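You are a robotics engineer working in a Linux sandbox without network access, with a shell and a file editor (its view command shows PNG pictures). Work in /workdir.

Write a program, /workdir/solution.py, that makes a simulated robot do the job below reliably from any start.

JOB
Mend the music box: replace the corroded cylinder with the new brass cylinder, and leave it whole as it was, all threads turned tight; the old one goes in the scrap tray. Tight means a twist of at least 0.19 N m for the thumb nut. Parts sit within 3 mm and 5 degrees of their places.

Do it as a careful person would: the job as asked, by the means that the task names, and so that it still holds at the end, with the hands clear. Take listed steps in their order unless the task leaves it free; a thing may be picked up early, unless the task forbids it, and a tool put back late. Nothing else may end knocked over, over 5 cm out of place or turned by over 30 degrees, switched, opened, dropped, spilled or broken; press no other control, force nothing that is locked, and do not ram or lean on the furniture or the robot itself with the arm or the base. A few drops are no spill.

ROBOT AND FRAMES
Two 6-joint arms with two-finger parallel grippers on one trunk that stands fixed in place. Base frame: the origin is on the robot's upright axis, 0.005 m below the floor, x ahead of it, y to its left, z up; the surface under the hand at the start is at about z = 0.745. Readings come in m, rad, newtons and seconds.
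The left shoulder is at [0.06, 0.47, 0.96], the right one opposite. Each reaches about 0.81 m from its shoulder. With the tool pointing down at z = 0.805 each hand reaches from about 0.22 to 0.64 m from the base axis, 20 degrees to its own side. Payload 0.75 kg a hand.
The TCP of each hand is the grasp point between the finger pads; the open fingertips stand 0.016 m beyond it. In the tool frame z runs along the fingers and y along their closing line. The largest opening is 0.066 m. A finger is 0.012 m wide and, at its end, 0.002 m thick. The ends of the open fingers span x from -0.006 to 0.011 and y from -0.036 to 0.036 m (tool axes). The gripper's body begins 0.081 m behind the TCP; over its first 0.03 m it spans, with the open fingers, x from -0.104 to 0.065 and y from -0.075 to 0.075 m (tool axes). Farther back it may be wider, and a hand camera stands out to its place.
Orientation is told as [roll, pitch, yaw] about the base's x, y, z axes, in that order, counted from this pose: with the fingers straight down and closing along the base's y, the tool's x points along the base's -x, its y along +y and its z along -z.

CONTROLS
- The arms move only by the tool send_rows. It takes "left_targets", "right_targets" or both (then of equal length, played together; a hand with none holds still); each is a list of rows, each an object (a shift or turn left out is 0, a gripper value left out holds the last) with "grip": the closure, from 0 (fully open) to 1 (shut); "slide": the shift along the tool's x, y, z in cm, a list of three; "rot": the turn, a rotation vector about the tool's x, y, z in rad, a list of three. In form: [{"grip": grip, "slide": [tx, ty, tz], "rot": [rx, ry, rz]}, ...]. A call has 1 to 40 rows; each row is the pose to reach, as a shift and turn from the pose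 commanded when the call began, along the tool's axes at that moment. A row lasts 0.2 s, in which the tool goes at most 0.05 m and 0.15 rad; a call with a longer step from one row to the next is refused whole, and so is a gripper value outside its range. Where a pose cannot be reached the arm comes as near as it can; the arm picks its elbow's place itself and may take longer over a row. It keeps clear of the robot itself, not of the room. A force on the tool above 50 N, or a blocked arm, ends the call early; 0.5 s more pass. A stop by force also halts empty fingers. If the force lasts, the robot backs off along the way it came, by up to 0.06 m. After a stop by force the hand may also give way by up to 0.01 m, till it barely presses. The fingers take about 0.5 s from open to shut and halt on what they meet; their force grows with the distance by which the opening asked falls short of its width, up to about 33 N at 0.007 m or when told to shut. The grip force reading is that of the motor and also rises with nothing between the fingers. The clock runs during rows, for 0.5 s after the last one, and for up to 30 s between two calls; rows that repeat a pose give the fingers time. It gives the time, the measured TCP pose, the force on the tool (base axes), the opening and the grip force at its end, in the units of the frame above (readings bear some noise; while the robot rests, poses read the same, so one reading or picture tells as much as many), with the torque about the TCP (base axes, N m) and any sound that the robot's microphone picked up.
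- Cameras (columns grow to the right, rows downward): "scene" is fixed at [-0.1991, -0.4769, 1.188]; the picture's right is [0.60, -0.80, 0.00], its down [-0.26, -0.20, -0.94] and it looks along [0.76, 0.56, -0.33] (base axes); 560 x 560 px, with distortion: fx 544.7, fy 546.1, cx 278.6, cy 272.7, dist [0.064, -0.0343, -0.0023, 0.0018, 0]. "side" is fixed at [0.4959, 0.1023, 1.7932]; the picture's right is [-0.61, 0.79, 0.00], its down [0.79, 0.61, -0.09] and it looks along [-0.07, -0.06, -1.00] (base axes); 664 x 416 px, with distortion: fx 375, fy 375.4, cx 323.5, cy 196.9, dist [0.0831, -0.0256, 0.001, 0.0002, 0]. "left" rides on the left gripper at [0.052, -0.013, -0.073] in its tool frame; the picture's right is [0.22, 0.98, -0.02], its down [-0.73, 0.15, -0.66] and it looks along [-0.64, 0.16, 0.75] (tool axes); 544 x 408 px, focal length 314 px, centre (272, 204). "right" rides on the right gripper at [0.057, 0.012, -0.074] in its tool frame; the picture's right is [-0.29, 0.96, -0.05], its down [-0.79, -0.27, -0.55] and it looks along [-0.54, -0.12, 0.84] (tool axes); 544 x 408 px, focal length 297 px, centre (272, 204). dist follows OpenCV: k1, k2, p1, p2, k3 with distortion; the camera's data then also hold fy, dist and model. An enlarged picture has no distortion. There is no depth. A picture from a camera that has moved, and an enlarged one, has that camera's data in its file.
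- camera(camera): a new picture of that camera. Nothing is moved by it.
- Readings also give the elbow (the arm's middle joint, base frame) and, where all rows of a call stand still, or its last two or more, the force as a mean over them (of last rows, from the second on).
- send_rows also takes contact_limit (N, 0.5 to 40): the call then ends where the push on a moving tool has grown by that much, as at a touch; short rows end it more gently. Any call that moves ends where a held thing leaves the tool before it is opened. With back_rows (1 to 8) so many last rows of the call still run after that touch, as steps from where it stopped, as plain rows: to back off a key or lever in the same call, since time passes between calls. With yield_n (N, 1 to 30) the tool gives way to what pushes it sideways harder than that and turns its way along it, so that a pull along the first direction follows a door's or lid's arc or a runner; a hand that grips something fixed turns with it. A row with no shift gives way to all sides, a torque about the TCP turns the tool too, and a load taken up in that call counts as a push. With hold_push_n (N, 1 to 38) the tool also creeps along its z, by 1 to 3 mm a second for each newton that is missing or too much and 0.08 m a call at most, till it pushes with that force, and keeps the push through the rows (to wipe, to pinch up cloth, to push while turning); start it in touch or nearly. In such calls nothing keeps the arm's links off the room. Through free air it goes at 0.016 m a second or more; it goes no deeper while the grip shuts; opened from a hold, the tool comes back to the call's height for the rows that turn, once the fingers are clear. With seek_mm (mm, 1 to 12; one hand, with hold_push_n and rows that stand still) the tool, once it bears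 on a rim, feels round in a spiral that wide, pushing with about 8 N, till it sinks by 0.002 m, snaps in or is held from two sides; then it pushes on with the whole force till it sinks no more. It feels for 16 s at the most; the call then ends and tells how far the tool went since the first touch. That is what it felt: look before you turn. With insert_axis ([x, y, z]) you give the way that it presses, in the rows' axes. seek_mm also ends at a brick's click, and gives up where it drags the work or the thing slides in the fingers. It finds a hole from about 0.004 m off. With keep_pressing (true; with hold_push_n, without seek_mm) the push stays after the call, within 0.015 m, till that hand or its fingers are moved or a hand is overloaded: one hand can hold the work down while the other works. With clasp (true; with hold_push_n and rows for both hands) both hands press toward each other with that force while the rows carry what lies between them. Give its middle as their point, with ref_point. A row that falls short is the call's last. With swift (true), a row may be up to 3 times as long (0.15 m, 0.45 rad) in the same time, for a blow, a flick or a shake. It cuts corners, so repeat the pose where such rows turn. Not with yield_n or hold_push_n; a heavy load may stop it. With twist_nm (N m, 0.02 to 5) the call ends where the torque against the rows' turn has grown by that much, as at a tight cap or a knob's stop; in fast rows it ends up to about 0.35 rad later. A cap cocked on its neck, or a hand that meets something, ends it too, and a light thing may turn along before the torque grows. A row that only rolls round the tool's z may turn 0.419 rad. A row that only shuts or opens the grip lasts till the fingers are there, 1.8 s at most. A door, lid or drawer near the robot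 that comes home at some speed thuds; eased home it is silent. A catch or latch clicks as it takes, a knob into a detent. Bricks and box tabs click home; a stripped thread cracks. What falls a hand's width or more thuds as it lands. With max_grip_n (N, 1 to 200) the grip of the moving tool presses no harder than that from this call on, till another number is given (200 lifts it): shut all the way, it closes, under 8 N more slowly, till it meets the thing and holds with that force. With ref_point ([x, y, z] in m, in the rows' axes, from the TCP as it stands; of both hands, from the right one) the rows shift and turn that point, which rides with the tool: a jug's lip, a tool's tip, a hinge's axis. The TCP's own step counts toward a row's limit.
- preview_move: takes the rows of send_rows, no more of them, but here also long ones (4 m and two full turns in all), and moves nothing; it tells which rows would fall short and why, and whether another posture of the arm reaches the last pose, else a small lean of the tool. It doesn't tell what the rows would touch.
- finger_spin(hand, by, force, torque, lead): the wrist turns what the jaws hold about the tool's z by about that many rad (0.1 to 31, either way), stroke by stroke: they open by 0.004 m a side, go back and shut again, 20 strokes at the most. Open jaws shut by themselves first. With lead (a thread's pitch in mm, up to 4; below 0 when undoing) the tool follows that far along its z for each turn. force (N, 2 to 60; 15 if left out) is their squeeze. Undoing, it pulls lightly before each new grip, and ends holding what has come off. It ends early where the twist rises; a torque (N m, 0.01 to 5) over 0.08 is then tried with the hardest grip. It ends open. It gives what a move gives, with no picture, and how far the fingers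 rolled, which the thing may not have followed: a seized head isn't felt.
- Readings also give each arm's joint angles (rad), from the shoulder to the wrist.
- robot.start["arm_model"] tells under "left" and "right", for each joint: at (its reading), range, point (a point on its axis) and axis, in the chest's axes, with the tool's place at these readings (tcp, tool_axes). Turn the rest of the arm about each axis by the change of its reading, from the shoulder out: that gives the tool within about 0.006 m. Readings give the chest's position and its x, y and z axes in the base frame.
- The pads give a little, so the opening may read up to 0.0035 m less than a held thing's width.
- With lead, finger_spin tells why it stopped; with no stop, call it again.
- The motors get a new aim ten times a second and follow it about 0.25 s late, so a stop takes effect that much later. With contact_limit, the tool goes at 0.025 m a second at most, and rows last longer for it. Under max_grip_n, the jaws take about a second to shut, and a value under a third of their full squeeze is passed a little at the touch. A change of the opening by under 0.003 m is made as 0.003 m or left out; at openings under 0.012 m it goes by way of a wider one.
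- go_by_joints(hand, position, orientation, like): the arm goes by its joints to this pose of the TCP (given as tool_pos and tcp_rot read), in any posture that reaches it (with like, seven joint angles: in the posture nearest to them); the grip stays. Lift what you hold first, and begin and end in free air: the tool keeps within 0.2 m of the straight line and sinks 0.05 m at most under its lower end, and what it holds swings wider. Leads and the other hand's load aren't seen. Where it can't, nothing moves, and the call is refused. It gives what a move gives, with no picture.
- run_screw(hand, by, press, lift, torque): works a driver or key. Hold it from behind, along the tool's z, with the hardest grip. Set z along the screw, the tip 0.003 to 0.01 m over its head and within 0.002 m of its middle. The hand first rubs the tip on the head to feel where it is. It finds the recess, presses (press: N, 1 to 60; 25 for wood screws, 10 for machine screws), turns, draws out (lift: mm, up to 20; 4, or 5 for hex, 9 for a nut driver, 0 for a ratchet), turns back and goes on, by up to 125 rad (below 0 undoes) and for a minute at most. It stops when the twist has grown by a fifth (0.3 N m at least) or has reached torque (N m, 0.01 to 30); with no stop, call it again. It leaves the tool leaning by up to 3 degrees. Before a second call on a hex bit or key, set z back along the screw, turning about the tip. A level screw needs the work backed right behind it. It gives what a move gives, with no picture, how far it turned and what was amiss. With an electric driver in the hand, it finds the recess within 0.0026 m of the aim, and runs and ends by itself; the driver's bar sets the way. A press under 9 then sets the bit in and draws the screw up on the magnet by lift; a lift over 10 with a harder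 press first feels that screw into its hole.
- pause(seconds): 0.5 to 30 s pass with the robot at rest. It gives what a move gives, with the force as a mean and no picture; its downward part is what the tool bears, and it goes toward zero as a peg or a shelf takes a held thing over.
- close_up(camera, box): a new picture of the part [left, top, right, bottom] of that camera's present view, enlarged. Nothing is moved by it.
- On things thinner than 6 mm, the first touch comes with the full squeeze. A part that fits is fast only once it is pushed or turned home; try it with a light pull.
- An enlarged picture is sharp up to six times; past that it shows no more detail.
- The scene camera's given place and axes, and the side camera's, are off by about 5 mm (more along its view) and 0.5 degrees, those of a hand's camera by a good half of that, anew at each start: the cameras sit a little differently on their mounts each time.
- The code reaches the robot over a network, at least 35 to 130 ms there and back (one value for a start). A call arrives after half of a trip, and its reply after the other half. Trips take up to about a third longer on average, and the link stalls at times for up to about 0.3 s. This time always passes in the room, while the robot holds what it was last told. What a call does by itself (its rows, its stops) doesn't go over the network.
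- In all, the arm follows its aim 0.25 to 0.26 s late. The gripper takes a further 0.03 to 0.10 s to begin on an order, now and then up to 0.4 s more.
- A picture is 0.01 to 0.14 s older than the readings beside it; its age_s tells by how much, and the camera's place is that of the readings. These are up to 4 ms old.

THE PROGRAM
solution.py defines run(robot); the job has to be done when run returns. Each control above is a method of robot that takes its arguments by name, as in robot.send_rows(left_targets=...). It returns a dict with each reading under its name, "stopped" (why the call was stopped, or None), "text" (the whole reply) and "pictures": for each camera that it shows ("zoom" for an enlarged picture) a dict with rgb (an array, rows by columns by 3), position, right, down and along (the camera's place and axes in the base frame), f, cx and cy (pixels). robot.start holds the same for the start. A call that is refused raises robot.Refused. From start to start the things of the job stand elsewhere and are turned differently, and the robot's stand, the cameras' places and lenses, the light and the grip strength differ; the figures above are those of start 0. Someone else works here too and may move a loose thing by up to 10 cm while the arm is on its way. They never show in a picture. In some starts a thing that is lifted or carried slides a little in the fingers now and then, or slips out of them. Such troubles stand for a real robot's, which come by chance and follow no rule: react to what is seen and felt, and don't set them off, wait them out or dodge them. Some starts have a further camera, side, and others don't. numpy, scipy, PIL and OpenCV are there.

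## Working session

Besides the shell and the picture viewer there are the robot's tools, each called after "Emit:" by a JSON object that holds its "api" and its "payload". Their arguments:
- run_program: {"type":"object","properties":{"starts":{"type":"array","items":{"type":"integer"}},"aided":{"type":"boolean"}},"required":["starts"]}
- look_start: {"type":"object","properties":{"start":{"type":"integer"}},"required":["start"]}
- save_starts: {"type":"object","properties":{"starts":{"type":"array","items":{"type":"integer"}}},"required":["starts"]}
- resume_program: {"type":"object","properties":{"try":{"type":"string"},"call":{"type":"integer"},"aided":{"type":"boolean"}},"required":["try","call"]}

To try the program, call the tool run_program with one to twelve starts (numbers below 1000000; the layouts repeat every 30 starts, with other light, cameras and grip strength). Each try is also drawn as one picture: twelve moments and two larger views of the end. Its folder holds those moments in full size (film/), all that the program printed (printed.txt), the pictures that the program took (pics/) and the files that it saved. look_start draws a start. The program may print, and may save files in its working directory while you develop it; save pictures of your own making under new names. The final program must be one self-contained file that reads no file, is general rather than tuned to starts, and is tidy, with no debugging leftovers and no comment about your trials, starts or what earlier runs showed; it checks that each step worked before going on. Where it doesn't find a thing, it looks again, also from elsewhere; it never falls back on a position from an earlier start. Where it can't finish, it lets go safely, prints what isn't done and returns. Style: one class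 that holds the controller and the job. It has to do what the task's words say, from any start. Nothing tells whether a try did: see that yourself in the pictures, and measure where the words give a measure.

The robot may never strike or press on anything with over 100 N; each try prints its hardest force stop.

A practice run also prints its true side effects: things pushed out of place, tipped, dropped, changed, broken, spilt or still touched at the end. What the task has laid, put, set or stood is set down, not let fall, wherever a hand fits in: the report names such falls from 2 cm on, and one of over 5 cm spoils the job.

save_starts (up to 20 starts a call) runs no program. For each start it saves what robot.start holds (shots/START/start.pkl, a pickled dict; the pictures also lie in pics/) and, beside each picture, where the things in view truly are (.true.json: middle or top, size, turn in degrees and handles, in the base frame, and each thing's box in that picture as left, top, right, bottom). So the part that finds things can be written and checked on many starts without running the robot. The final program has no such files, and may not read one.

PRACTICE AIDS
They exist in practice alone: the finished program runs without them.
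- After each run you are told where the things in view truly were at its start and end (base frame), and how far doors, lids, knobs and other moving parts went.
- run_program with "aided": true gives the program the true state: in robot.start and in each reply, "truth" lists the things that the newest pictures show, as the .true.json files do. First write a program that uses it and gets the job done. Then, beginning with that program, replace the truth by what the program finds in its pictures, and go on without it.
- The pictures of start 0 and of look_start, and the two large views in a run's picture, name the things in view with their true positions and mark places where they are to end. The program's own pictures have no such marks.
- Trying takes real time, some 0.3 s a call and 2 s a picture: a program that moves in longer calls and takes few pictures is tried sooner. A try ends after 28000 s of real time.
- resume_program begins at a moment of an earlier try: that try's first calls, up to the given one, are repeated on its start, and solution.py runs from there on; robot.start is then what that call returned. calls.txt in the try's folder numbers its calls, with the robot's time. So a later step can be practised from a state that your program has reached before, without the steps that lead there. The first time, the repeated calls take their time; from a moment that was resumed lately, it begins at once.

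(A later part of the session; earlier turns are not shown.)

```bash
cd /workdir && sed -n 520,860p src/c_ctrl.py
```

```text
            return rolled_level(place @ pose(turn(Z * np.pi * (place[:3, 0] @ part.lost_at[:3, 0] < 0))))
        return place

    def hunt(self, thing):
        """Poses in which a thing may be: round where it was, on the whole table, along the table's near edge."""
        def best(views, cells):
            return distinct(self.solids(thing), self.sightings(views, cells, thing), 0.03)[:3]

        if thing.lost_at is not None:
            centre = np.r_[thing.lost_at[:2, 3], self.table + 0.03]
            near = norm(TABLE_GRID - centre[:2], axis=1) < 0.2
            yield from best(self.look_round(centre, 0.28), near & (density(self.pale, 0.02) < 0.8))
        views = self.survey()
        self.map_table(views)
        paper = density(self.pale, 0.04) > (0.2 if thing.lost_at is None else 0.65)
        yield from best(views, (density(self.bare, 0.08) > 0.2) & (TABLE_GRID[:, 0] > 0.2) & ~paper)
        views = [self.overlook(arm, np.array([0.26, out * arm.side, self.table]), 0.32, -spin * arm.side, 0)
                 for arm in self.arms for out, spin in ((0.1, 0.6), (0.33, 1.1))]
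        yield from best(views, TABLE_GRID[:, 0] < 0.4)

    def locate(self, thing, arm=None):
        """Measure where a thing is.  If it isn't where it was, search for it."""
        if self.bearer(thing) or thing.pose is not None and self.inspect(thing, arm):
            return
        if thing.pose is not None:
            self.forget(thing)
        print('!  search' if thing.lost_at is not None else '   search', thing.name, '@', len(self.robot.log))  # DBG
        for place in self.hunt(thing):
            if thing is self.tray or thing.lost_at is None:
                thing.pose = levelled(place)
            else:
                thing.pose = self.make_out(thing, apply(place, middle(self.solids(thing))))
            if thing.pose is not None and self.inspect(thing, arm):
                return
            thing.pose = None
        thing.vain_hunts += 1
        raise Trouble(f"the {thing.name} isn't to be found")

    def map_table(self, views):
        """Mark on the table's grid what looks like bare wood, and what is paper standing on it."""
        points = np.c_[TABLE_GRID, np.full(len(TABLE_GRID), self.table)]
        votes, white = np.zeros(len(points)), np.zeros(len(points), bool)
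        for view in views:
            view.blockers = [(solids, view.place @ place) for solids, place in self.surroundings()]
            spots = apply(view.place, points)
            seen = in_sight(view, spots, 3 * MM)
            tone = sample(cv2.GaussianBlur(view.image, (0, 0), 2), project(view, spots)[None])[0]
            beside = seen & (self.room(points) < 0.04)
            if beside.sum() > 20:
                odd = tone - np.median(tone[beside], 0)
                votes += seen * np.sign(1 - norm(odd / [1.0, 0.12, 0.18], axis=1))
                white |= seen & (tone[:, 0] > 4.95) & (odd[:, 0] > 0.3) & (odd[:, 0] - 2 * odd[:, 2] > 0.6)
        self.bare, self.pale = votes > 0, density(white, 0.03) > 0.45
        dump_map(self, views)  # DBG

    # ------------------------------------------------------------ planning

    def room(self, points, without=None):
        """How far each point is from the things on the table."""
        nearest = np.inf
        for solids, place in self.surroundings(without):
            offsets = apply(inv(place), points)[:, None] - solids[:, :3]
            offsets[..., :2] = abs(offsets[..., :2])
            nearest = np.minimum(nearest, norm(np.maximum(offsets - solids[:, 3:6], 0), axis=2).min(1))
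        return nearest

    def on_paper(self, points):
        """Near 1 if any of these points is in the leaflet, which leans back from its foot."""
        return under(points - 0.45 * (points[:, 2:] - self.table) * X, density(self.pale, 0.015)).max().round(1)

    def strain(self, arm, part, grasp, place, clearance=4 * MM):
        """How awkward it is to hold a part so in this pose: infinite if out of reach or in the way of things."""
        goal = place @ grasp.tool
        length, low = stretch(arm, goal), goal[2, 3] < self.table + 0.15
        if not 0.22 < length < FULL_STRETCH - 0.01 or low and goal[2, 2] > -np.cos(MOST_LEAN + 0.05):
            return np.inf
        angles, hand = inverse(arm, goal), apply(goal, HAND)
        room = min(self.room(hand, part).min(), hand[:, 0].min() - BODY_FRONT)
        margin = min((angles - arm.limits[:, 0]).min(), (arm.limits[:, 1] - angles).min(), angles[4])
        if margin < 0.2 or room < clearance or hand[:, 2].min() < self.table + 8 * MM:
            return np.inf
        finger = FINGER_END + Y * grasp.width / 2
        fingers = apply(goal, np.r_[finger, finger * [1, -1, 1]])
        pinched = 2 * MM - np.minimum(self.room(fingers, part), fingers[:, 2] - self.table)
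        return ((max(0, length - 0.52) / 0.03) ** 2 + (norm(goal[:2, 2]) / 0.3) ** 2 + max(0, 0.7 - margin)
                + max(0, 0.02 - room) / 0.01 + 2 * pinched.clip(0).sum() / MM + 20 * self.on_paper(hand))

    def grasps(self, part):
        """The ways to hold a part: the tool's pose in its axes, the width, the offset along it, the drawbacks."""
        return [SimpleNamespace(tool=pinch(np.array(place) * self.scale * MM, spin, lean, FINGERTIPS - 2 * MM * Z),
                                width=width * self.scale * MM, along=place[0],
                                cost=cost + min(3, 8 * abs(lean - np.clip(lean, *part.leans))))
                for place, spin, width, most_lean, cost in part.holds
                for lean in np.arange(-3.1, 3.11, 0.1) if abs(lean) < most_lean]

    @staticmethod
    def present_grasp(arm):
        return SimpleNamespace(tool=inv(arm.load.pose), width=arm.held_width)

    def turnings(self, arm, part, *places):
        """The poses in which a part may as well be at these places, given that it is round."""
        if part in self.cylinders:
            return [rolled_level(place) @ pose(turn(X * roll)) for place in places for roll in (0, -0.12, 0.12)]
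        if part in self.nuts:
            return [place @ pose(turn(Z * (heading((place[:3, 3] - arm.shoulder + 4 * Z) @ place[:3, :3]) + spin)))
                    for place in places for spin in SPINS]
        return places

    def easiest(self, arm, part, grasp, places):
        """Of these poses of a part, the one that strains least in this grasp: strain, pose."""
        return min(((self.strain(arm, part, grasp, place) + 0.03 * rank, place)
                    for rank, place in enumerate(places)), key=lambda each: each[0])

    def in_tray(self):
        return [self.tray.pose @ pose(turn(Z * spin), Z * (4 + 15 * self.scale) * MM) for spin in (0, np.pi)]

    def meeting(self, arm, spin):
        """The cylinder's pose where it changes hands, rolled towards this arm."""
        roll = -arm.side * np.sign(np.cos(spin))
        return pose(turn(Z * spin) @ turn(X * roll), [0.33, 0, self.table + 0.2])

    def choose_grasp(self, arm, part, grasps, *stops):
        """The grasp that serves best at all stops, each a list of poses that would do: strain, arm, grasp."""
        return min(((sum(self.easiest(arm, part, grasp, places)[0] for places in stops) + grasp.cost, arm, grasp)
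                    for grasp in grasps), key=lambda each: each[0])

    def plan(self, part, targets):
        """How to get a part to one of the targets, if it can be: a list of (arm, grasp), and how the hands meet."""
        plans, grasps = [(np.inf, [], None)], self.grasps(part)
        for arm in self.arms:
            strain, *hand = self.choose_grasp(arm, part, grasps, self.turnings(arm, part, self.where(part)),
                                              self.turnings(arm, part, *targets))
            plans.append((strain, [hand], None))
        if part in self.cylinders and min(plan[0] for plan in plans) > 12:
            for giver, taker in (self.arms, self.arms[::-1]):
                for spin, along in lattice([0, np.pi], [-19, 19]):
                    give, take = (
                        self.choose_grasp(arm, part, [grasp for grasp in grasps if grasp.along == offset],
                                          self.turnings(arm, part, *places), [self.meeting(arm, spin)])
                        for arm, offset, places in ((giver, along, [self.where(part)]), (taker, -along, targets)))
                    plans.append((give[0] + take[0] - 8, [give[1:], take[1:]], spin))
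        print('plan', part.name, ['%.1f %s' % (p[0], [G(*h) for h in p[1]]) for p in sorted(plans, key=lambda p: p[0])[:1]])  # DBG
        return min(plans, key=lambda plan: plan[0])[1:]

    def righting_grasp(self, part):
        """The arm and grasp with which a part can be taken up and laid down most nearly upright.

        The bridge falls back from the tips of its arms, so it has to go round the other way.
        """
        grasps = self.grasps(part)
        for grasp in grasps:
            tilt = righting(grasp.tool)
            grasp.cost += 30 * (norm(tilt) if tilt[0] < 1.3 else 2 * np.pi - tilt[0])
        strain, *hand = min((self.choose_grasp(arm, part, grasps, self.turnings(arm, part, self.where(part)))
                             for arm in self.arms), key=lambda each: each[0])
        print('righting', part.name, '%.1f' % strain, G(*hand))  # DBG
        if strain == np.inf:
            raise Trouble(f"the {part.name} is out of reach")
        return hand

    def beyond_things(self, points):
        """How far points lie outside the ground among and behind the things, where no edge of the table is."""
        corners = np.concatenate([apply(place, lattice(*np.transpose(bounds(solids))))
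                                  for solids, place in self.surroundings()])[:, :2]
        sides = np.float32(ConvexHull(np.r_[corners, corners + [0.3, 0]]).equations)
        return (points[..., :2] @ sides[:, :2].T + sides[:, 2]).max(-1, initial=0)

    def resting_places(self, arm):
        """Poses on bare table, clear of everything, in which the arm can lay its load down; the best first."""
        part, grasp, solids = arm.load, self.present_grasp(arm), self.solids(arm.load)
        posture = turn(righting(grasp.tool))
        outline = lattice(*(np.linspace(a, b, int((b - a) / 0.02) + 2) for a, b in zip(*bounds(solids))))
        clear = inset(self.bare)
        spots = np.c_[TABLE_GRID, np.full(len(TABLE_GRID), self.table - lowest(solids, posture[2]))]
        facing = heading(posture @ grasp.tool[:3, 1]) - np.pi / 2
        places = np.array([pose(turn(Z * (heading(spot - arm.shoulder) + spin - facing)) @ posture, spot)
                           for spot in spots[clear.ravel() > 0.03] for spin in SPINS]).reshape(-1, 4, 4)
        feet, hands = apply_all(places, outline), (places @ grasp.tool)[:, :3, 3]
        edge = np.minimum(under(feet, clear).min(1), under(hands, inset(~self.pale)) - 0.08)
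        worth = (np.minimum(edge, 0.05) - 0.6 * self.beyond_things(feet).max(1)
                 - 0.003 * np.resize(SPINS ** 2, len(edge)) - 0.08 * norm(hands - self.box_pose()[:3, 3], axis=1)
                 - 0.15 * np.maximum(norm(hands - arm.shoulder, axis=1) - 0.52, 0))
        for index in np.argsort(-worth):
            if (edge[index] > 0.015 and 0.3 < stretch(arm, places[index] @ grasp.tool) < EASY_STRETCH
                    and self.room(feet[index], part).min() > min(edge[index], 0.045) - 0.005
                    and self.strain(arm, part, grasp, places[index], 0.018) < np.inf):
                yield places[index]

    def handy_place(self, arm):
        """A resting place from which the load can be taken on: to its seat, or from the other side to right it."""
        part, tool = arm.load, inv(arm.load.pose)
        seaters = [self.choose_grasp(each, part, self.grasps(part), self.turnings(each, part, self.seat_pose(part)))
                   for each in self.arms]

        def handy(place):
            if place[2, 2] < 0.9:
                return stretch(arm, swing(Z * np.pi, place[:3, 3]) @ place @ tool) < EASY_STRETCH
            return part in self.cylinders or any(
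                strain + self.easiest(each, part, grasp, self.turnings(each, part, levelled(place)))[0] < np.inf
                for strain, each, grasp in seaters)

        return next(filter(handy, self.resting_places(arm)), None)

    # ------------------------------------------------------------ handling

    def close_on(self, arm, part, width):
        self.grip(arm, 0)
        print('   grip %.1f of %.1f' % (self.opening(arm) / MM, width / MM))  # DBG
        arm.held_width = width
        if not -4 * MM < self.opening(arm) - width < 2.5 * MM:
            if not (part.seated or self.bearer(part)):
                self.forget(part)
            raise Trouble(f"the fingers missed the {part.name}")
        arm.held_width, part.vain_hunts = self.opening(arm), 0

    def let_go(self, arm):
        self.relax(arm)
        self.grip(arm, arm.held_width + 0.016)

    def see_load(self, arm, view, wide, least):
        """Measure how the load lies in the fingers.  Tells whether that could be done."""
        if self.opening(arm) < arm.held_width - 5 * MM:
            raise Trouble(f"the {arm.load.name} has slipped out of the fingers")
        doubt = [3 * MM] * 3 + [0.08] * 3 if wide else [MM, MM, 2 * MM] + [0.04] * 3
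        return self.see(view, arm.load, doubt, wide, least)

    def check_load(self, arm, view, wide=True):
        if not self.see_load(arm, view, wide, least=0.25):
            raise Trouble(f"the {arm.load.name} has slid far in the fingers")

    def pick(self, part, arm, grasp):
        def goal():
            return self.where(part) @ grasp.tool

        print('pick', part.name)  # DBG
        turning = self.easiest(arm, part, grasp, self.turnings(arm, part, self.where(part)))[1]
        part.pose = inv(self.frame(part)) @ turning
        self.fly(arm, shift(0.035 * Z) @ goal(), grasp.width + 0.018)
        for height in (0.004, 0):
            view = self.look(arm)
            if part.seated:
                self.see_box(view)
            if not self.see(view, part, [(0.7 if part.seated else 3) * MM] * 3 + [0.01] * 3, not part.seated):
                raise Trouble(f"the {part.name} isn't where it was")
            if height:
                self.travel(arm, shift(height * Z) @ goal(), 0.006)
        self.settle(arm, goal())
        self.close_on(arm, part, grasp.width)
        self.reassign(part, arm)
        part.pose[1, 3] = inv(grasp.tool)[1, 3]
        self.travel(arm, shift(0.03 * Z) @ self.tool_pose(arm), 0.003)
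        self.check_load(arm, self.look(arm))

    def hand_over(self, giver, taker, grasp, spin):
        def goal():
            place, wanted = self.where(part), self.meeting(taker, spin)
            return place @ pose(turn(X * gap(np.eye(4), inv(place) @ wanted)[3])) @ grasp.tool

        part = giver.load
        print('hand over', part.name)  # DBG
        self.fly(giver, self.meeting(giver, spin) @ inv(part.pose))
        self.relax(giver)
        self.check_load(giver, self.look(giver))
        self.fly(taker, goal() @ shift([0.04, 0, -0.1]), FULL_OPENING, alone=False)
        for doubt, back in ((0.012, 0.04), (0.004, 0.004), (0.002, 0)):
            if not self.see(self.look(taker), part, [doubt] * 3 + [0.001, 4 * doubt, 4 * doubt], wide=doubt > 0.01):
                raise Trouble(f"the {taker.name} hand doesn't see the {part.name}")
            if back:
                self.travel(taker, goal() @ shift(-back * Z), 0.008, grasp.width + 0.02)
        self.settle(taker, goal())
        rolled = goal() @ inv(grasp.tool)
        self.close_on(taker, part, grasp.width)
        self.reassign(part, taker)
        part.pose = inv(self.tool_pose(taker)) @ rolled
        part.pose[1, 3] = 0
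        self.let_go(giver)
        self.travel(giver, self.tool_pose(giver) @ shift(-0.09 * Z), 0.01)
        self.park(giver)
        self.check_load(taker, self.look(taker))

    def set_down(self, arm, place):
        """Lay the load on the table or in the tray; by feel alone if it isn't clear how it is held.

        A part that is laid down tilted may swivel in the fingers instead of bearing the hand up.
        """
        part, tilted = arm.load, place[2, 2] < 0.95
        print('set down', part.name)  # DBG
        self.fly(arm, shift(0.07 * Z) @ place @ inv(part.pose))
        seen = self.see_load(arm, self.look(arm), wide=True, least=0.4)
        if not seen: print('!  blind')  # DBG
        goal = place @ inv(part.pose)
        if seen:
            self.travel(arm, shift(0.014 * Z) @ goal, 0.007)
        borne = self.lower(arm, shift(-(0.005 if tilted else 0.012) * Z) @ goal)
        if not (borne or tilted) or seen and self.height(arm) > goal[2, 3] + 0.009:
            raise Trouble(f"the {part.name} doesn't come to rest where it should")
        print('   rests', F(gap(place, self.where(part))))  # DBG
        self.reassign(part)
        part.pose = levelled(part.pose)
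        if tilted or not seen:
            self.forget(part)
        self.let_go(arm)
        self.travel(arm, shift(0.035 * Z) @ self.tool_pose(arm), 0.006)

    def lay_down(self, arm):
        """Lay the load on the table, at a place not tried before."""
        place = self.handy_place(arm)
        place = next(self.resting_places(arm), None) if place is None else place
        if place is None:
            raise Trouble(f"there is no room to lay the {arm.load.name} down")
        print('rest', arm.load.name, F(gap(np.eye(4), place)))  # DBG
        self.bare = self.bare & (norm(TABLE_GRID - place[:2, 3], axis=1) > GRID_STEP)
        self.set_down(arm, place)

    def fit(self, arm):
        """Put the load in its seat, feeling round for it if it lands on the rim."""
        part = arm.load
        print('fit', part.name)  # DBG
        clear, home, slack = np.multiply((19, 5, 3.5) if part in self.nuts else (25, 0, 7) if part is self.bridge
                                         else (14, 0, 3), self.scale * MM)
        turning = inv(self.seat_pose(part)) @ self.easiest(
            arm, part, self.present_grasp(arm), self.turnings(arm, part, self.seat_pose(part)))[1]

        def goal(height, aside=(0, 0)):
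            return self.seat_pose(part) @ shift([*aside, height]) @ turning @ inv(part.pose)

        def watch(wide=False):
            view = self.look(arm)
            self.see_box(view)
            self.check_load(arm, view, wide)
            if self.room(apply(goal(home), HAND)).min() < 2 * MM or stretch(arm, goal(home)) > FULL_STRETCH:
                raise Trouble(f"the {part.name} has turned too far in the fingers")

        self.fly(arm, goal(clear + 0.02))
        watch(wide=True)
        for peck in range(14):
            aside = slack / 7 * np.sqrt(max(0, peck - 1)) * np.array([np.cos(2.4 * peck), np.sin(2.4 * peck)])
            self.travel(arm, goal(clear, aside), 0.004)
            watch()
            self.settle(arm, goal(clear, aside), 0.5 * MM)
            self.lower(arm, goal(home - 0.6 * slack, aside))
```

```bash
cd /workdir && sed -n 860,1120p src/c_ctrl.py
```

```text
            self.lower(arm, goal(home - 0.6 * slack, aside))
            self.relax(arm)
            watch()
            error = gap(np.eye(4), inv(self.seat_pose(part)) @ self.where(part) @ inv(turning))
            print('!  peck' if peck > 2 else '   peck', part.name, peck, F(error))  # DBG
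            if error[2] < home + slack and norm(error[:2]) < slack:
                break
        else:
            raise Trouble(f"the {part.name} doesn't go into its seat")
        self.reassign(part, seated=True)
        part.pose = shift(Z * home)
        self.let_go(arm)
        self.travel(arm, shift(0.03 * Z) @ self.tool_pose(arm), 0.006)

    def lay_aside(self, part):
        """Take a part up, unless a hand has it, and lay it on the table as nearly upright as can be."""
        if not self.bearer(part):
            self.map_table(self.survey())
            self.pick(part, *self.righting_grasp(part))
        self.lay_down(self.bearer(part))

    def fetch(self, part, targets):
        """Get a part into a hand that reaches one of the targets, and tell which.

        A part that lies wrong for this, or that is still held from a failed try, is only laid aside.
        """
        hands, spin = ([], None) if self.bearer(part) else self.plan(part, targets)
        if not hands:
            return self.lay_aside(part)
        self.pick(part, *hands[0])
        if spin is not None:
            self.hand_over(self.bearer(part), *hands[1], spin)
        return self.bearer(part)

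    # ------------------------------------------------------------ turning the nuts

    def plan_strokes(self, nut):
        """Which arm turns a nut, at what lean, and how far its hand can swing to either side."""
        home = self.seat_pose(nut)
        arm = self.nearest_arm(home)
        plans = [SimpleNamespace(arm=arm, nut=nut, home=home, lean=lean) for lean in np.arange(0.2, 0.71, 0.05)]
        for plan in plans:
            plan.swing = max([0] + [spin for spin in np.arange(0.1, 2.0, 0.05)
                                    if stretch(arm, self.on_nut(plan, spin)) < LONG_STRETCH])
        plan = max(plans, key=lambda plan: plan.swing - 0.6 * plan.lean)
        print('strokes', nut.name, arm.name, 'lean %.2f swing %.2f' % (plan.lean, plan.swing))  # DBG
        if plan.swing < 0.3:
            raise Trouble(f"the {nut.name} is out of reach")
        return plan

    def on_nut(self, plan, spin, height=0.0):
        place = apply(self.seat_pose(plan.nut), Z * (plan.nut.pose[2, 3] + 12 * self.scale * MM + height))
        return pinch(place, heading(place - plan.arm.shoulder) + spin, plan.lean)

    def swing_to(self, plan, spin, offset, pace):
        """Swing the leaning hand round the nut's axis, off its place by offset(spin)."""
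        spins = np.linspace(plan.spin, spin, max(2, int(np.ceil(abs(spin - plan.spin) / pace))) + 1)
        self.follow(plan.arm, [shift(offset(each)) @ self.on_nut(plan, each) for each in spins[1:]])
        plan.spin = spin

    def see_nut(self, plan):
        """Measure how high the nut stands on its stud."""
        view = self.look(plan.arm)
        self.see_box(view)
        if not self.see(view, plan.nut, [0.3 * MM, 0.3 * MM, 4 * MM] + [0.001] * 3):
            raise Trouble(f"the {plan.nut.name} isn't on its stud")
        plan.nut.pose = shift(Z * plan.nut.pose[2, 3])
        return plan.nut.pose[2, 3]

    def reach_round(self, plan, spin):
        self.fly(plan.arm, self.on_nut(plan, spin, 0.035), 0.044)
        self.see_nut(plan)
        self.travel(plan.arm, self.on_nut(plan, spin, 3 * MM), 0.006)
        plan.spin = spin

    def regrip(self, plan, spin):
        """Swing the open hand back and take the nut anew.  Tells how high it stands."""
        self.swing_to(plan, spin, lambda _: 2 * MM * Z, 0.12)
        height = self.see_nut(plan)
        self.settle(plan.arm, self.on_nut(plan, spin), 0.9 * MM)
        self.close_on(plan.arm, plan.nut, NUT_WIDTH * self.scale * MM)
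        plan.start, plan.level = spin, self.height(plan.arm) - self.on_nut(plan, spin)[2, 3]
        return height

    def twist(self, plan, by, press):
        """Turn the held nut, bearing down on it.  Tells the torque against that.

        Strokes drag the box a little, so each is bent slightly towards where the box first stood.
        """
        strayed = (plan.home - self.seat_pose(plan.nut))[:3, 3] * [1, 1, 0]
        bend = strayed / max(2, norm(strayed) / (2 * MM)) / (2 * plan.swing)
        self.swing_to(plan, plan.spin + by, lambda spin: Z * (plan.level - press) + bend * abs(spin - plan.start), 0.08)
        torque = -np.sign(by) * self.reading(plan.arm, "wrist_torque")[2]
        print('      twist %.2f %.2f' % (plan.spin, torque), 'fz %.0f w %.1f' % (self.reading(plan.arm, 'contact_force')[2], self.opening(plan.arm) / MM), F(gap(self.tool_pose(plan.arm), self.on_nut(plan, plan.spin))))  # DBG
        return torque

    def unscrew(self, nut):
        """Turn a nut anticlockwise until it climbs no more."""
        plan, heights = self.plan_strokes(nut), []
        self.reach_round(plan, -plan.swing)
        idle = int(np.ceil(1.3 * np.pi / plan.swing))
        while len(heights) <= idle or heights[-1] - heights[-1 - idle] > 0.5 * MM or heights[-1] < 2.5 * MM:
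            if len(heights) * plan.swing > 12 * np.pi:
                raise Trouble(f"the {nut.name} doesn't come off")
            heights.append(self.regrip(plan, -plan.swing))
            if len(heights) == 1:
                while plan.spin < plan.swing - 0.1 and (self.twist(plan, 0.08, 6 * MM) > 0.12
                                                        or plan.spin < 0.2 - plan.swing):
                    pass
            self.twist(plan, plan.swing - plan.spin, MM)
            self.let_go(plan.arm)
        print('   heights', (np.array(heights) / MM).round(1))  # DBG

    def tighten(self, plan, drag):
        """Turn a nut that bears in small steps, from further grips if the pads slip.  Tells the torque reached."""
        reached = 0
        for start in (0.3, 0.15, 0):
            self.regrip(plan, start)
            before = 0
            while plan.spin > start - 0.29 and reached < TIGHT:
                torque = self.twist(plan, -0.05, 5 * MM) - drag
                reached, before = max(reached, (before + torque) / 2), torque
            self.let_go(plan.arm)
            print('   tight', plan.nut.name[:5], 'drag %.2f reached %.2f height %.1f' % (drag, reached, plan.nut.pose[2, 3] / MM))  # DBG
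            if not SNUG / 2 < reached < TIGHT:
                break
        return reached

    def screw_down(self, nut):
        """Run a nut down its stud until it bears, then turn it tight."""
        plan, torques = self.plan_strokes(nut), [0]
        self.reach_round(plan, plan.swing)
        for _ in range(int(9 * np.pi / plan.swing)):
            self.regrip(plan, plan.swing)
            bears = False
            while plan.spin > 0.1 - plan.swing and not bears:
                torques.append(self.twist(plan, -min(0.2, plan.spin + plan.swing), 1.5 * MM))
                drag = np.clip(np.median(torques), 0, 0.08)
                bears = torques[-1] > drag + SNUG
            self.let_go(plan.arm)
            reached = self.tighten(plan, drag) if bears else 0
            if reached > SNUG:
                nut.tight = reached > ENOUGH
                print('!  tight %.2f' % reached)  # DBG
                return

    # ------------------------------------------------------------ the steps, and how to tell that they are done

    def take_off(self, part):
        if part in self.nuts and part.seated:
            self.unscrew(part)
        self.lay_aside(part)

    def is_off(self, part):
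        place = self.where(part)
        return not self.bearer(part) and place[2, 3] < self.table + 0.007 and place[2, 2] > 0.98

    def scrap(self, part):
        arm = self.fetch(part, self.in_tray())
        if arm:
            self.locate(self.tray, arm)
            places = self.turnings(arm, part, *self.in_tray())
            self.set_down(arm, self.easiest(arm, part, self.present_grasp(arm), places)[1])

    def is_scrapped(self, part):
        self.locate(self.tray)
        ends = apply(inv(self.tray.pose) @ self.where(part), np.outer(SIDES, 0.06 * X))
        return not self.bearer(part) and (abs(ends) < [0.1, 0.05, 0.032]).all()

    def put_in(self, part):
        arm = self.fetch(part, [self.seat_pose(part)])
        if arm:
            self.fit(arm)

    def is_in(self, part):
        print('   is_in', part.name, part.seated, F(gap(np.eye(4), part.pose)))  # DBG
        return part.seated and self.misfit(part) < 3 * MM

    def fasten(self, nut):
        if not nut.seated:
            self.locate(self.bridge)
            self.put_in(nut)
        if nut.seated:
            self.screw_down(nut)

    def is_fast(self, nut):
        return nut.tight and self.is_in(nut)

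    # ------------------------------------------------------------ the job

    def get_clear(self, arm):
        """After trouble: note a lost load, draw the hand back and park it anew, so that its aim is known again."""
        if arm.load and self.opening(arm) < arm.held_width - 5 * MM:
            self.forget(arm.load)
        if not arm.load:
            self.grip(arm, max(self.opening(arm), arm.held_width) + 0.016)
        if self.height(arm) < self.table + 0.25:
            back = Z if arm.load else -arm.command[:3, 2]
            self.send(arm, [reachable(arm, shift(0.06 * back) @ arm.command, FULL_STRETCH - 0.01)], rows_each=10)
        arm.parked = False
        self.park(arm)

    def get_ready(self):
        """Make up for whatever is missing before a step: clear hands, cameras, the things' places."""
        for arm in sorted(self.arms, key=lambda arm: arm.load is not None):
            if self.troubled:
                self.get_clear(arm)
        self.troubled = False
        for arm in self.arms:
            if not arm.calibrated:
                self.park(arm)
                self.calibrate_camera(arm)
        if not self.box_found:
            self.find_box()
        for thing in self.things:
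            if thing.pose is None:
                self.locate(thing)

    def achieve(self, act, is_done, part):
        """Work at a step until a fresh look shows that it is done.  Tells whether it is."""
        for _ in range(12):
            try:
                self.get_ready()
                self.locate(part)
                if is_done(part):
                    return True
                print('STEP', act.__name__, part.name, '@', len(self.robot.log))  # DBG
                act(part)
            except (Trouble, ValueError, self.robot.Refused) as trouble:
                print(f"Trouble: {trouble}")
                print('!  @', len(self.robot.log), act.__name__, part.name)  # DBG
                import traceback; print(traceback.format_exc())  # DBG
                self.troubled = True
        return False

    def withdraw(self):
        """Lay down what a hand still holds, and park both arms."""
        for arm in 3 * self.arms:
            try:
                if self.troubled:
                    self.get_clear(arm)
                if arm.load:
                    self.lay_down(arm)
                self.park(arm)
            except (Trouble, ValueError, self.robot.Refused):
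                self.troubled = True

    def repair(self):
        steps = [(self.take_off, self.is_off, part) for part in (*self.nuts, self.bridge)]
        steps += [(self.scrap, self.is_scrapped, self.old)]
        steps += [(self.put_in, self.is_in, part) for part in (self.new, self.bridge)]
        steps += [(self.fasten, self.is_fast, nut) for nut in self.nuts]
        while steps and self.achieve(*steps[0]):
            del steps[0]
        self.withdraw()
        for act, _, part in steps:
            print(f"Not done: {act.__name__.replace('_', ' ')} the {part.name}")


def run(robot):
    MusicBoxRepair(robot).repair()
```

```bash
cd /workdir && cat src/a_geom.py
```

```text
"""Mend the music box: swap its corroded cylinder for the brass one.

The hand cameras do the measuring.  Each is first calibrated on its own fingers.  Solid
models of the things are then laid over the pictures, by colour to find them and by their
edges to place them, and every sight of the box refines a model of the arms' own errors.
"""
from types import SimpleNamespace

import cv2
import numpy as np
from numpy.linalg import inv, norm
from scipy.ndimage import distance_transform_edt, map_coordinates
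from scipy.spatial import ConvexHull
from scipy.spatial.transform import Rotation

X, Y, Z = np.eye(3)
MM = 0.001
POINTING_DOWN = np.diag([-1.0, 1, -1])
FINGERTIPS = MM * np.array([3.6, 0, 15.5])
MOST_LEAN = 0.7                    # of the tool, for the hand to clear the table


# ---------------------------------------------------------------- poses and kinematics

def turn(vector):
    return cv2.Rodrigues(np.asarray(vector, float))[0]


def rotvec(rotation):
    return Rotation.from_matrix(rotation).as_rotvec()


def pose(rotation=np.eye(3), place=(0, 0, 0)):
    matrix = np.eye(4)
    matrix[:3, :3], matrix[:3, 3] = rotation, place
    return matrix


def shift(vector):
    return pose(place=vector)


def swing(vector, pivot):
    """The turn by a rotation vector about a point."""
    rotation = turn(vector)
    return pose(rotation, pivot - rotation @ pivot)


def apply(matrix, points):
    return np.asarray(points) @ matrix[:3, :3].T + matrix[:3, 3]


def apply_all(matrices, points):
    return np.float32(np.c_[points, np.ones(len(points))]) @ np.float32(matrices[:, :3]).transpose(0, 2, 1)


def gap(start, end):
    """Shift and rotation vector that lead from one pose to another, in their common axes."""
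    return np.r_[end[:3, 3] - start[:3, 3], rotvec(end[:3, :3] @ start[:3, :3].T)]


def moved(start, step):
    return pose(turn(step[3:]) @ start[:3, :3], start[:3, 3] + step[:3])


def heading(vector):
    return np.arctan2(vector[1], vector[0])


def wrap(angle, period=2 * np.pi):
    return (angle + period / 2) % period - period / 2


def forward(arm, angles):
    """Tool pose and Jacobian at these joint angles."""
    chain, axes, points = np.eye(4), [], []
    for axis, point, angle in zip(arm.axes, arm.points, angles - arm.zero):
        axes.append(chain[:3, :3] @ axis)
        points.append(apply(chain, point))
        chain = chain @ swing(axis * angle, point)
    tool = chain @ arm.tool
    return tool, np.c_[np.cross(axes, tool[:3, 3] - points), axes].T


def inverse(arm, goal):
    """Joint angles for a tool pose, with the elbow up and the wrist not flipped."""
    wrist = goal[:3, 3] - arm.hand_length * goal[:3, 2]
    waist = arm.zero[0] + arm.axes[0, 2] * wrap(heading(wrist - arm.shoulder)
                                                - heading(arm.points[4] - arm.shoulder))
    angles = np.array([waist, 0.5, 1.2, 0, 0, 0])
    for _ in range(20):
        tool, jacobian = forward(arm, angles)
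        back = -arm.hand_length * tool[:3, 2]
        error = wrist - tool[:3, 3] - back
        if norm(error) < 1e-5:
            break
        slope = jacobian[:3, :3] + np.cross(jacobian[3:, :3].T, back).T
        angles[:3] += np.clip(np.linalg.solve(slope, error), -0.5, 0.5)
        angles[2] = max(angles[2], 0.1)
    along, (roll_axis, pitch_axis) = goal[:3, 2], jacobian[3:, 3:5].T
    bend = np.cross(pitch_axis, tool[:3, 2])
    angles[3] = np.arctan2(along @ np.cross(roll_axis, bend), along @ bend)
    angles[4] = np.arccos(np.clip(along @ tool[:3, 2], -1, 1))
    tool, jacobian = forward(arm, angles)
    angles[5] = gap(tool, goal)[3:] @ jacobian[3:, 5]
    return angles


def levers(arm, angles):
    """How far the hand rises for each radian of each joint: the lever of its weight there."""
    tool, jacobian = forward(arm, angles)
    return jacobian[2] + np.cross(jacobian[3:].T, -arm.hand_length / 2 * tool[:3, 2])[:, 2]


def joint_errors(arm, angles, flaws):
    """How far the joints stand from their readings: six offsets and three sags under weight."""
    return flaws[:6] - levers(arm, angles) * [0, flaws[6], flaws[7], flaws[8], flaws[8], 0]


def stretch(arm, goal):
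    return norm(goal[:3, 3] - arm.hand_length * goal[:3, 2] - arm.shoulder)


def reachable(arm, goal, reach, pivot=None):
    """The goal, leant about a pivot (the TCP, if none is given) as far as the arm needs."""
    pivot = goal[:3, 3] if pivot is None else pivot
    axis = np.cross(pivot - arm.shoulder, Z)
    for _ in range(20):
        excess = stretch(arm, goal) - reach
        if excess < 1e-5:
            break
        goal = swing(min(excess / arm.hand_length, 0.1) * axis / norm(axis), pivot) @ goal
    return goal


def pinch(place, spin, lean, point=FINGERTIPS):
    """The tool with a point of it at a place, facing the way of spin and leaning that way."""
    return pose(turn(Z * spin) @ turn(-Y * lean) @ POINTING_DOWN, place) @ shift(-point)


def levelled(place):
    return pose(turn(Z * heading(place[:3, 0])), place[:3, 3])


def rolled_level(place):
    """The pose turned about its own x until its y is level."""
    return place @ pose(turn(-X * np.arctan2(place[2, 1], place[2, 2])))


def righting(tool):
    """The least tilt in which a part can be laid on the table, with the tool so placed in its axes."""
    axis = np.cross(Z, tool[:3, 2])
    return axis / (norm(axis) + 1e-12) * max(0, np.arctan2(norm(axis), -tool[2, 2]) - MOST_LEAN)


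# ---------------------------------------------------------------- the things, in mm at nominal size

TABLE, WALNUT, BRASS, STEEL, VERDIGRIS, BLACK, BEECH, GREY = range(8)
COLOURS = [(93, 76, 58), (75, 52, 34), (108, 82, 28), (101, 99, 92),
           (80, 109, 81), (42, 41, 38), (120, 90, 56), (72, 70, 66)]


def block(x0, x1, y0, y1, z0, z1, material):
    """A solid is its middle, its half sizes, a flag for each round axis, and its material."""
    low, high = np.array([x0, y0, z0]), np.array([x1, y1, z1])
    return [*(low + high) / 2, *abs(high - low) / 2, 0, 0, 0, material]


def drum(x, y, radius, z0, z1, material):
    return [x, y, (z0 + z1) / 2, radius, radius, (z1 - z0) / 2, 1, 1, 0, material]


def cylinder(material):
    return [[0, 0, 0, half, radius, radius, 0, 1, 1, material]
            for half, radius in ((60, 15), (64, 6), (78, 3))]


def tray(length, width):
    x, y = length / 2, width / 2
    return [block(-x, x, -y, y, 0, 4, GREY),
            *(block(s * x, s * (x - 3), -y, y, 4, 28, GREY) for s in SIDES),
            *(block(-x, x, s * y, s * (y - 3), 4, 28, GREY) for s in SIDES)]


def sized(solids, scale, place=(0, 0, 0)):
    """The solids in metres, at this scale, with their origin at a place given in nominal mm."""
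    solids = np.array(solids, float)
    solids[:, :3] += place
    solids[:, :6] *= scale * MM
    return solids


def bounds(solids):
    return (solids[:, :3] - solids[:, 3:6]).min(0), (solids[:, :3] + solids[:, 3:6]).max(0)


def middle(solids):
    return sum(bounds(solids)) / 2


def lowest(solids, up):
    """The height of the solids' lowest point, counted along up from their origin."""
    reach, curved = abs(solids[:, 3:6] * up), solids[:, 6:9]
    return (solids[:, :3] @ up - (reach * (1 - curved)).sum(1) - norm(reach * curved, axis=1)).min()


def postures(tilts, step=10, span=360):
    """Ways in which a thing may lie: for each tilt, its turns about the upright, every so many degrees."""
    return [np.float32([pose(turn(Z * np.radians(spin)) @ turn(tilt)) for spin in range(-span, 0, step)])
            for tilt in tilts]


def lattice(*axes):
    return np.stack(np.meshgrid(*axes, indexing="ij"), -1).reshape(-1, len(axes))


SIDES = (-1, 1)
BOX = [block(-119.5, 119.5, -69, 69, 0, 5, WALNUT), block(-115, 115, -64.6, 64.6, 5, 38.5, WALNUT),
       block(-105.4, 105.4, -56.4, 56.4, 38.5, 43.6, BRASS),
       block(-36.2, 36.2, -52.3, -36.3, 43.6, 58, BRASS), block(-36.2, 36.2, -52.3, -15.4, 58, 59.5, STEEL),
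       drum(-86, -37.1, 15.9, 43.6, 55.2, BRASS), drum(-86, -37.1, 4.9, 55.2, 59.8, BRASS),
       drum(88, -38, 11.7, 47, 50.5, BRASS), drum(88, -38, 2, 50.5, 57.6, STEEL),
       *(drum(x, -43.9, 2.8, 59.5, 59.8, BLACK) for x in (-26, 0, 26)),
       *(block(s * 65.3, s * 76.8, y0, y1, 43.6, top, BRASS) for s in SIDES
         for y0, y1, top in ((-13, -3.7, 70.8), (-3.7, 3.7, 64), (3.7, 43, 70.8))),
       *(drum(s * 71, 27, 2.5, 70.8, 89.8, STEEL) for s in SIDES)]
BRIDGE = [block(-82, 82, 35.2, 48, 0, 3.6, STEEL), block(-19.3, 19.3, 37, 45.9, 3.6, 19, BLACK),
          *(block(s * 65.3, s * 82, -10.8, 35.2, 0, 3.6, STEEL) for s in SIDES)]
NUT_WIDTH = 25.4
NUT = [drum(0, 0, 6.8, 0, 8, BRASS), drum(0, 0, NUT_WIDTH / 2, 8, 20, BRASS), drum(0, 0, 2.9, -0.1, 20.1, WALNUT)]
HOLDER = [block(-90, 90, -40, 40, -34, -24, BEECH),      # about the cylinder that lies in it
          *(block(s * 65.5, s * 76.5, -15.5, 15.5, -24, 5, BEECH) for s in SIDES)]
CYLINDER_SEAT, BRIDGE_SEAT = (0, 0, 67), (0, 0, 70.8)
NUT_SEATS = [(s * 71, 27, 74.8) for s in SIDES]

# postures: how a thing usually lies, then how else it may after a fall.
# holds:    where the fingers take it, the way the tool faces, the width held, the most lean, the drawback.
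# leans:    the tool's leans at which its camera sees the held part and its seat best.
# play:     the ways in which it can shift in its seat.
NUT_KIND = dict(
    postures=postures([0 * Y, np.pi * Y], 360) + postures([0.95 * Y, 1.57 * Y, 2.3 * Y], 30),
    holds=[((0, 0, 14), 0, NUT_WIDTH, np.pi, 0), ((0, 0, 11), 0, NUT_WIDTH, np.pi, 1.5)],
    leans=(0.2, 0.7), play=Z)
BRIDGE_KIND = dict(
    postures=postures([0 * X, 2.83 * X, -1.7 * X, 0.8 * X, -0.8 * X, 0.3 * Y, -0.3 * Y]),
    holds=[hold for spin in (0, np.pi) for hold in (
        ((0, 41.5, 11), spin, 8.9, 0.85, 0), ((0, 41.5, 11), spin + np.pi / 2, 38.6, 1.45, 1),
        *(((s * 73.6, 24, 1.8), spin + np.pi / 2, 16.7, np.pi, 25) for s in SIDES))],
    leans=(-0.5, 0), play=X + Y)
CYLINDER_KIND = dict(
    postures=postures([0 * Y, 0.25 * Y, -0.25 * Y], span=180),
    holds=[((along, 0, -2), spin, 30, 0.65, 1 + abs(along) / 20) for along in (0, -19, 19) for spin in (0, np.pi)],
    leans=(-0.3, 0.6), play=X)
TRAY_KIND = dict(postures=postures([0 * X], span=180))
BOX_POSTURES = postures([0 * X])

# One finger in the tool's axes, with the jaws shut: its straight edges and two convex pieces.
FINGER_EDGES = MM * np.array([
    [(8.6, 1.6, 15.5), (18.7, 24.8, -36)], [(8.6, -0.1, 15.5), (-1.35, -0.1, 15.6)],
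    [(-1.35, -0.1, 15.6), (-19.5, 5.0, -36)], [(8.6, -0.1, 15.5), (18.4, 5.4, -36)],
    [(2.35, 1.7, -2.1), (9.6, 5.8, -40)], [(2.35, 1.7, -2.1), (-11.15, 5.4, -40)]])
KNUCKLE = [(19.1, 26, -38), (18.8, 5.6, -38), (-20.3, 26, -38), (-20.3, 5.2, -38)]
FINGER_HULLS = [ConvexHull(MM * np.array(KNUCKLE + rest)).equations for rest in (
    [(8.6, 0, 15.5), (-1.4, 0, 15.5), (8.6, 1.6, 15.5), (-1.4, 1.6, 15.5)],
    [(33, 6, -48), (33, 32, -48), (33, 8, -66), (33, 35, -66), (-30, 8, -70), (-30, 35, -70)])]
# Points on the hand's body, its camera and the roots of its open fingers.
HAND = MM * np.r_[lattice(np.linspace(-104, 65, 9), np.linspace(-75, 75, 9), [-81]),
                  lattice([50, 75], [-30, -10, 10, 30], [-60]),
                  lattice([-20, 0, 20], [-50, -30, 30, 50], [-38]), lattice([-13, 15], [-40, -25, 25, 40], [-18])]
# Points on the end of one finger, from its pad as it grips out to its back as it stands open.
FINGER_END = MM * np.r_[lattice([-1.4, 8.6], [0, 5, 10], [15.5]), lattice([-5, 11], [0, 8, 15], [5]),
                        lattice([-9, 13], [0, 10, 20], [-6])]
```

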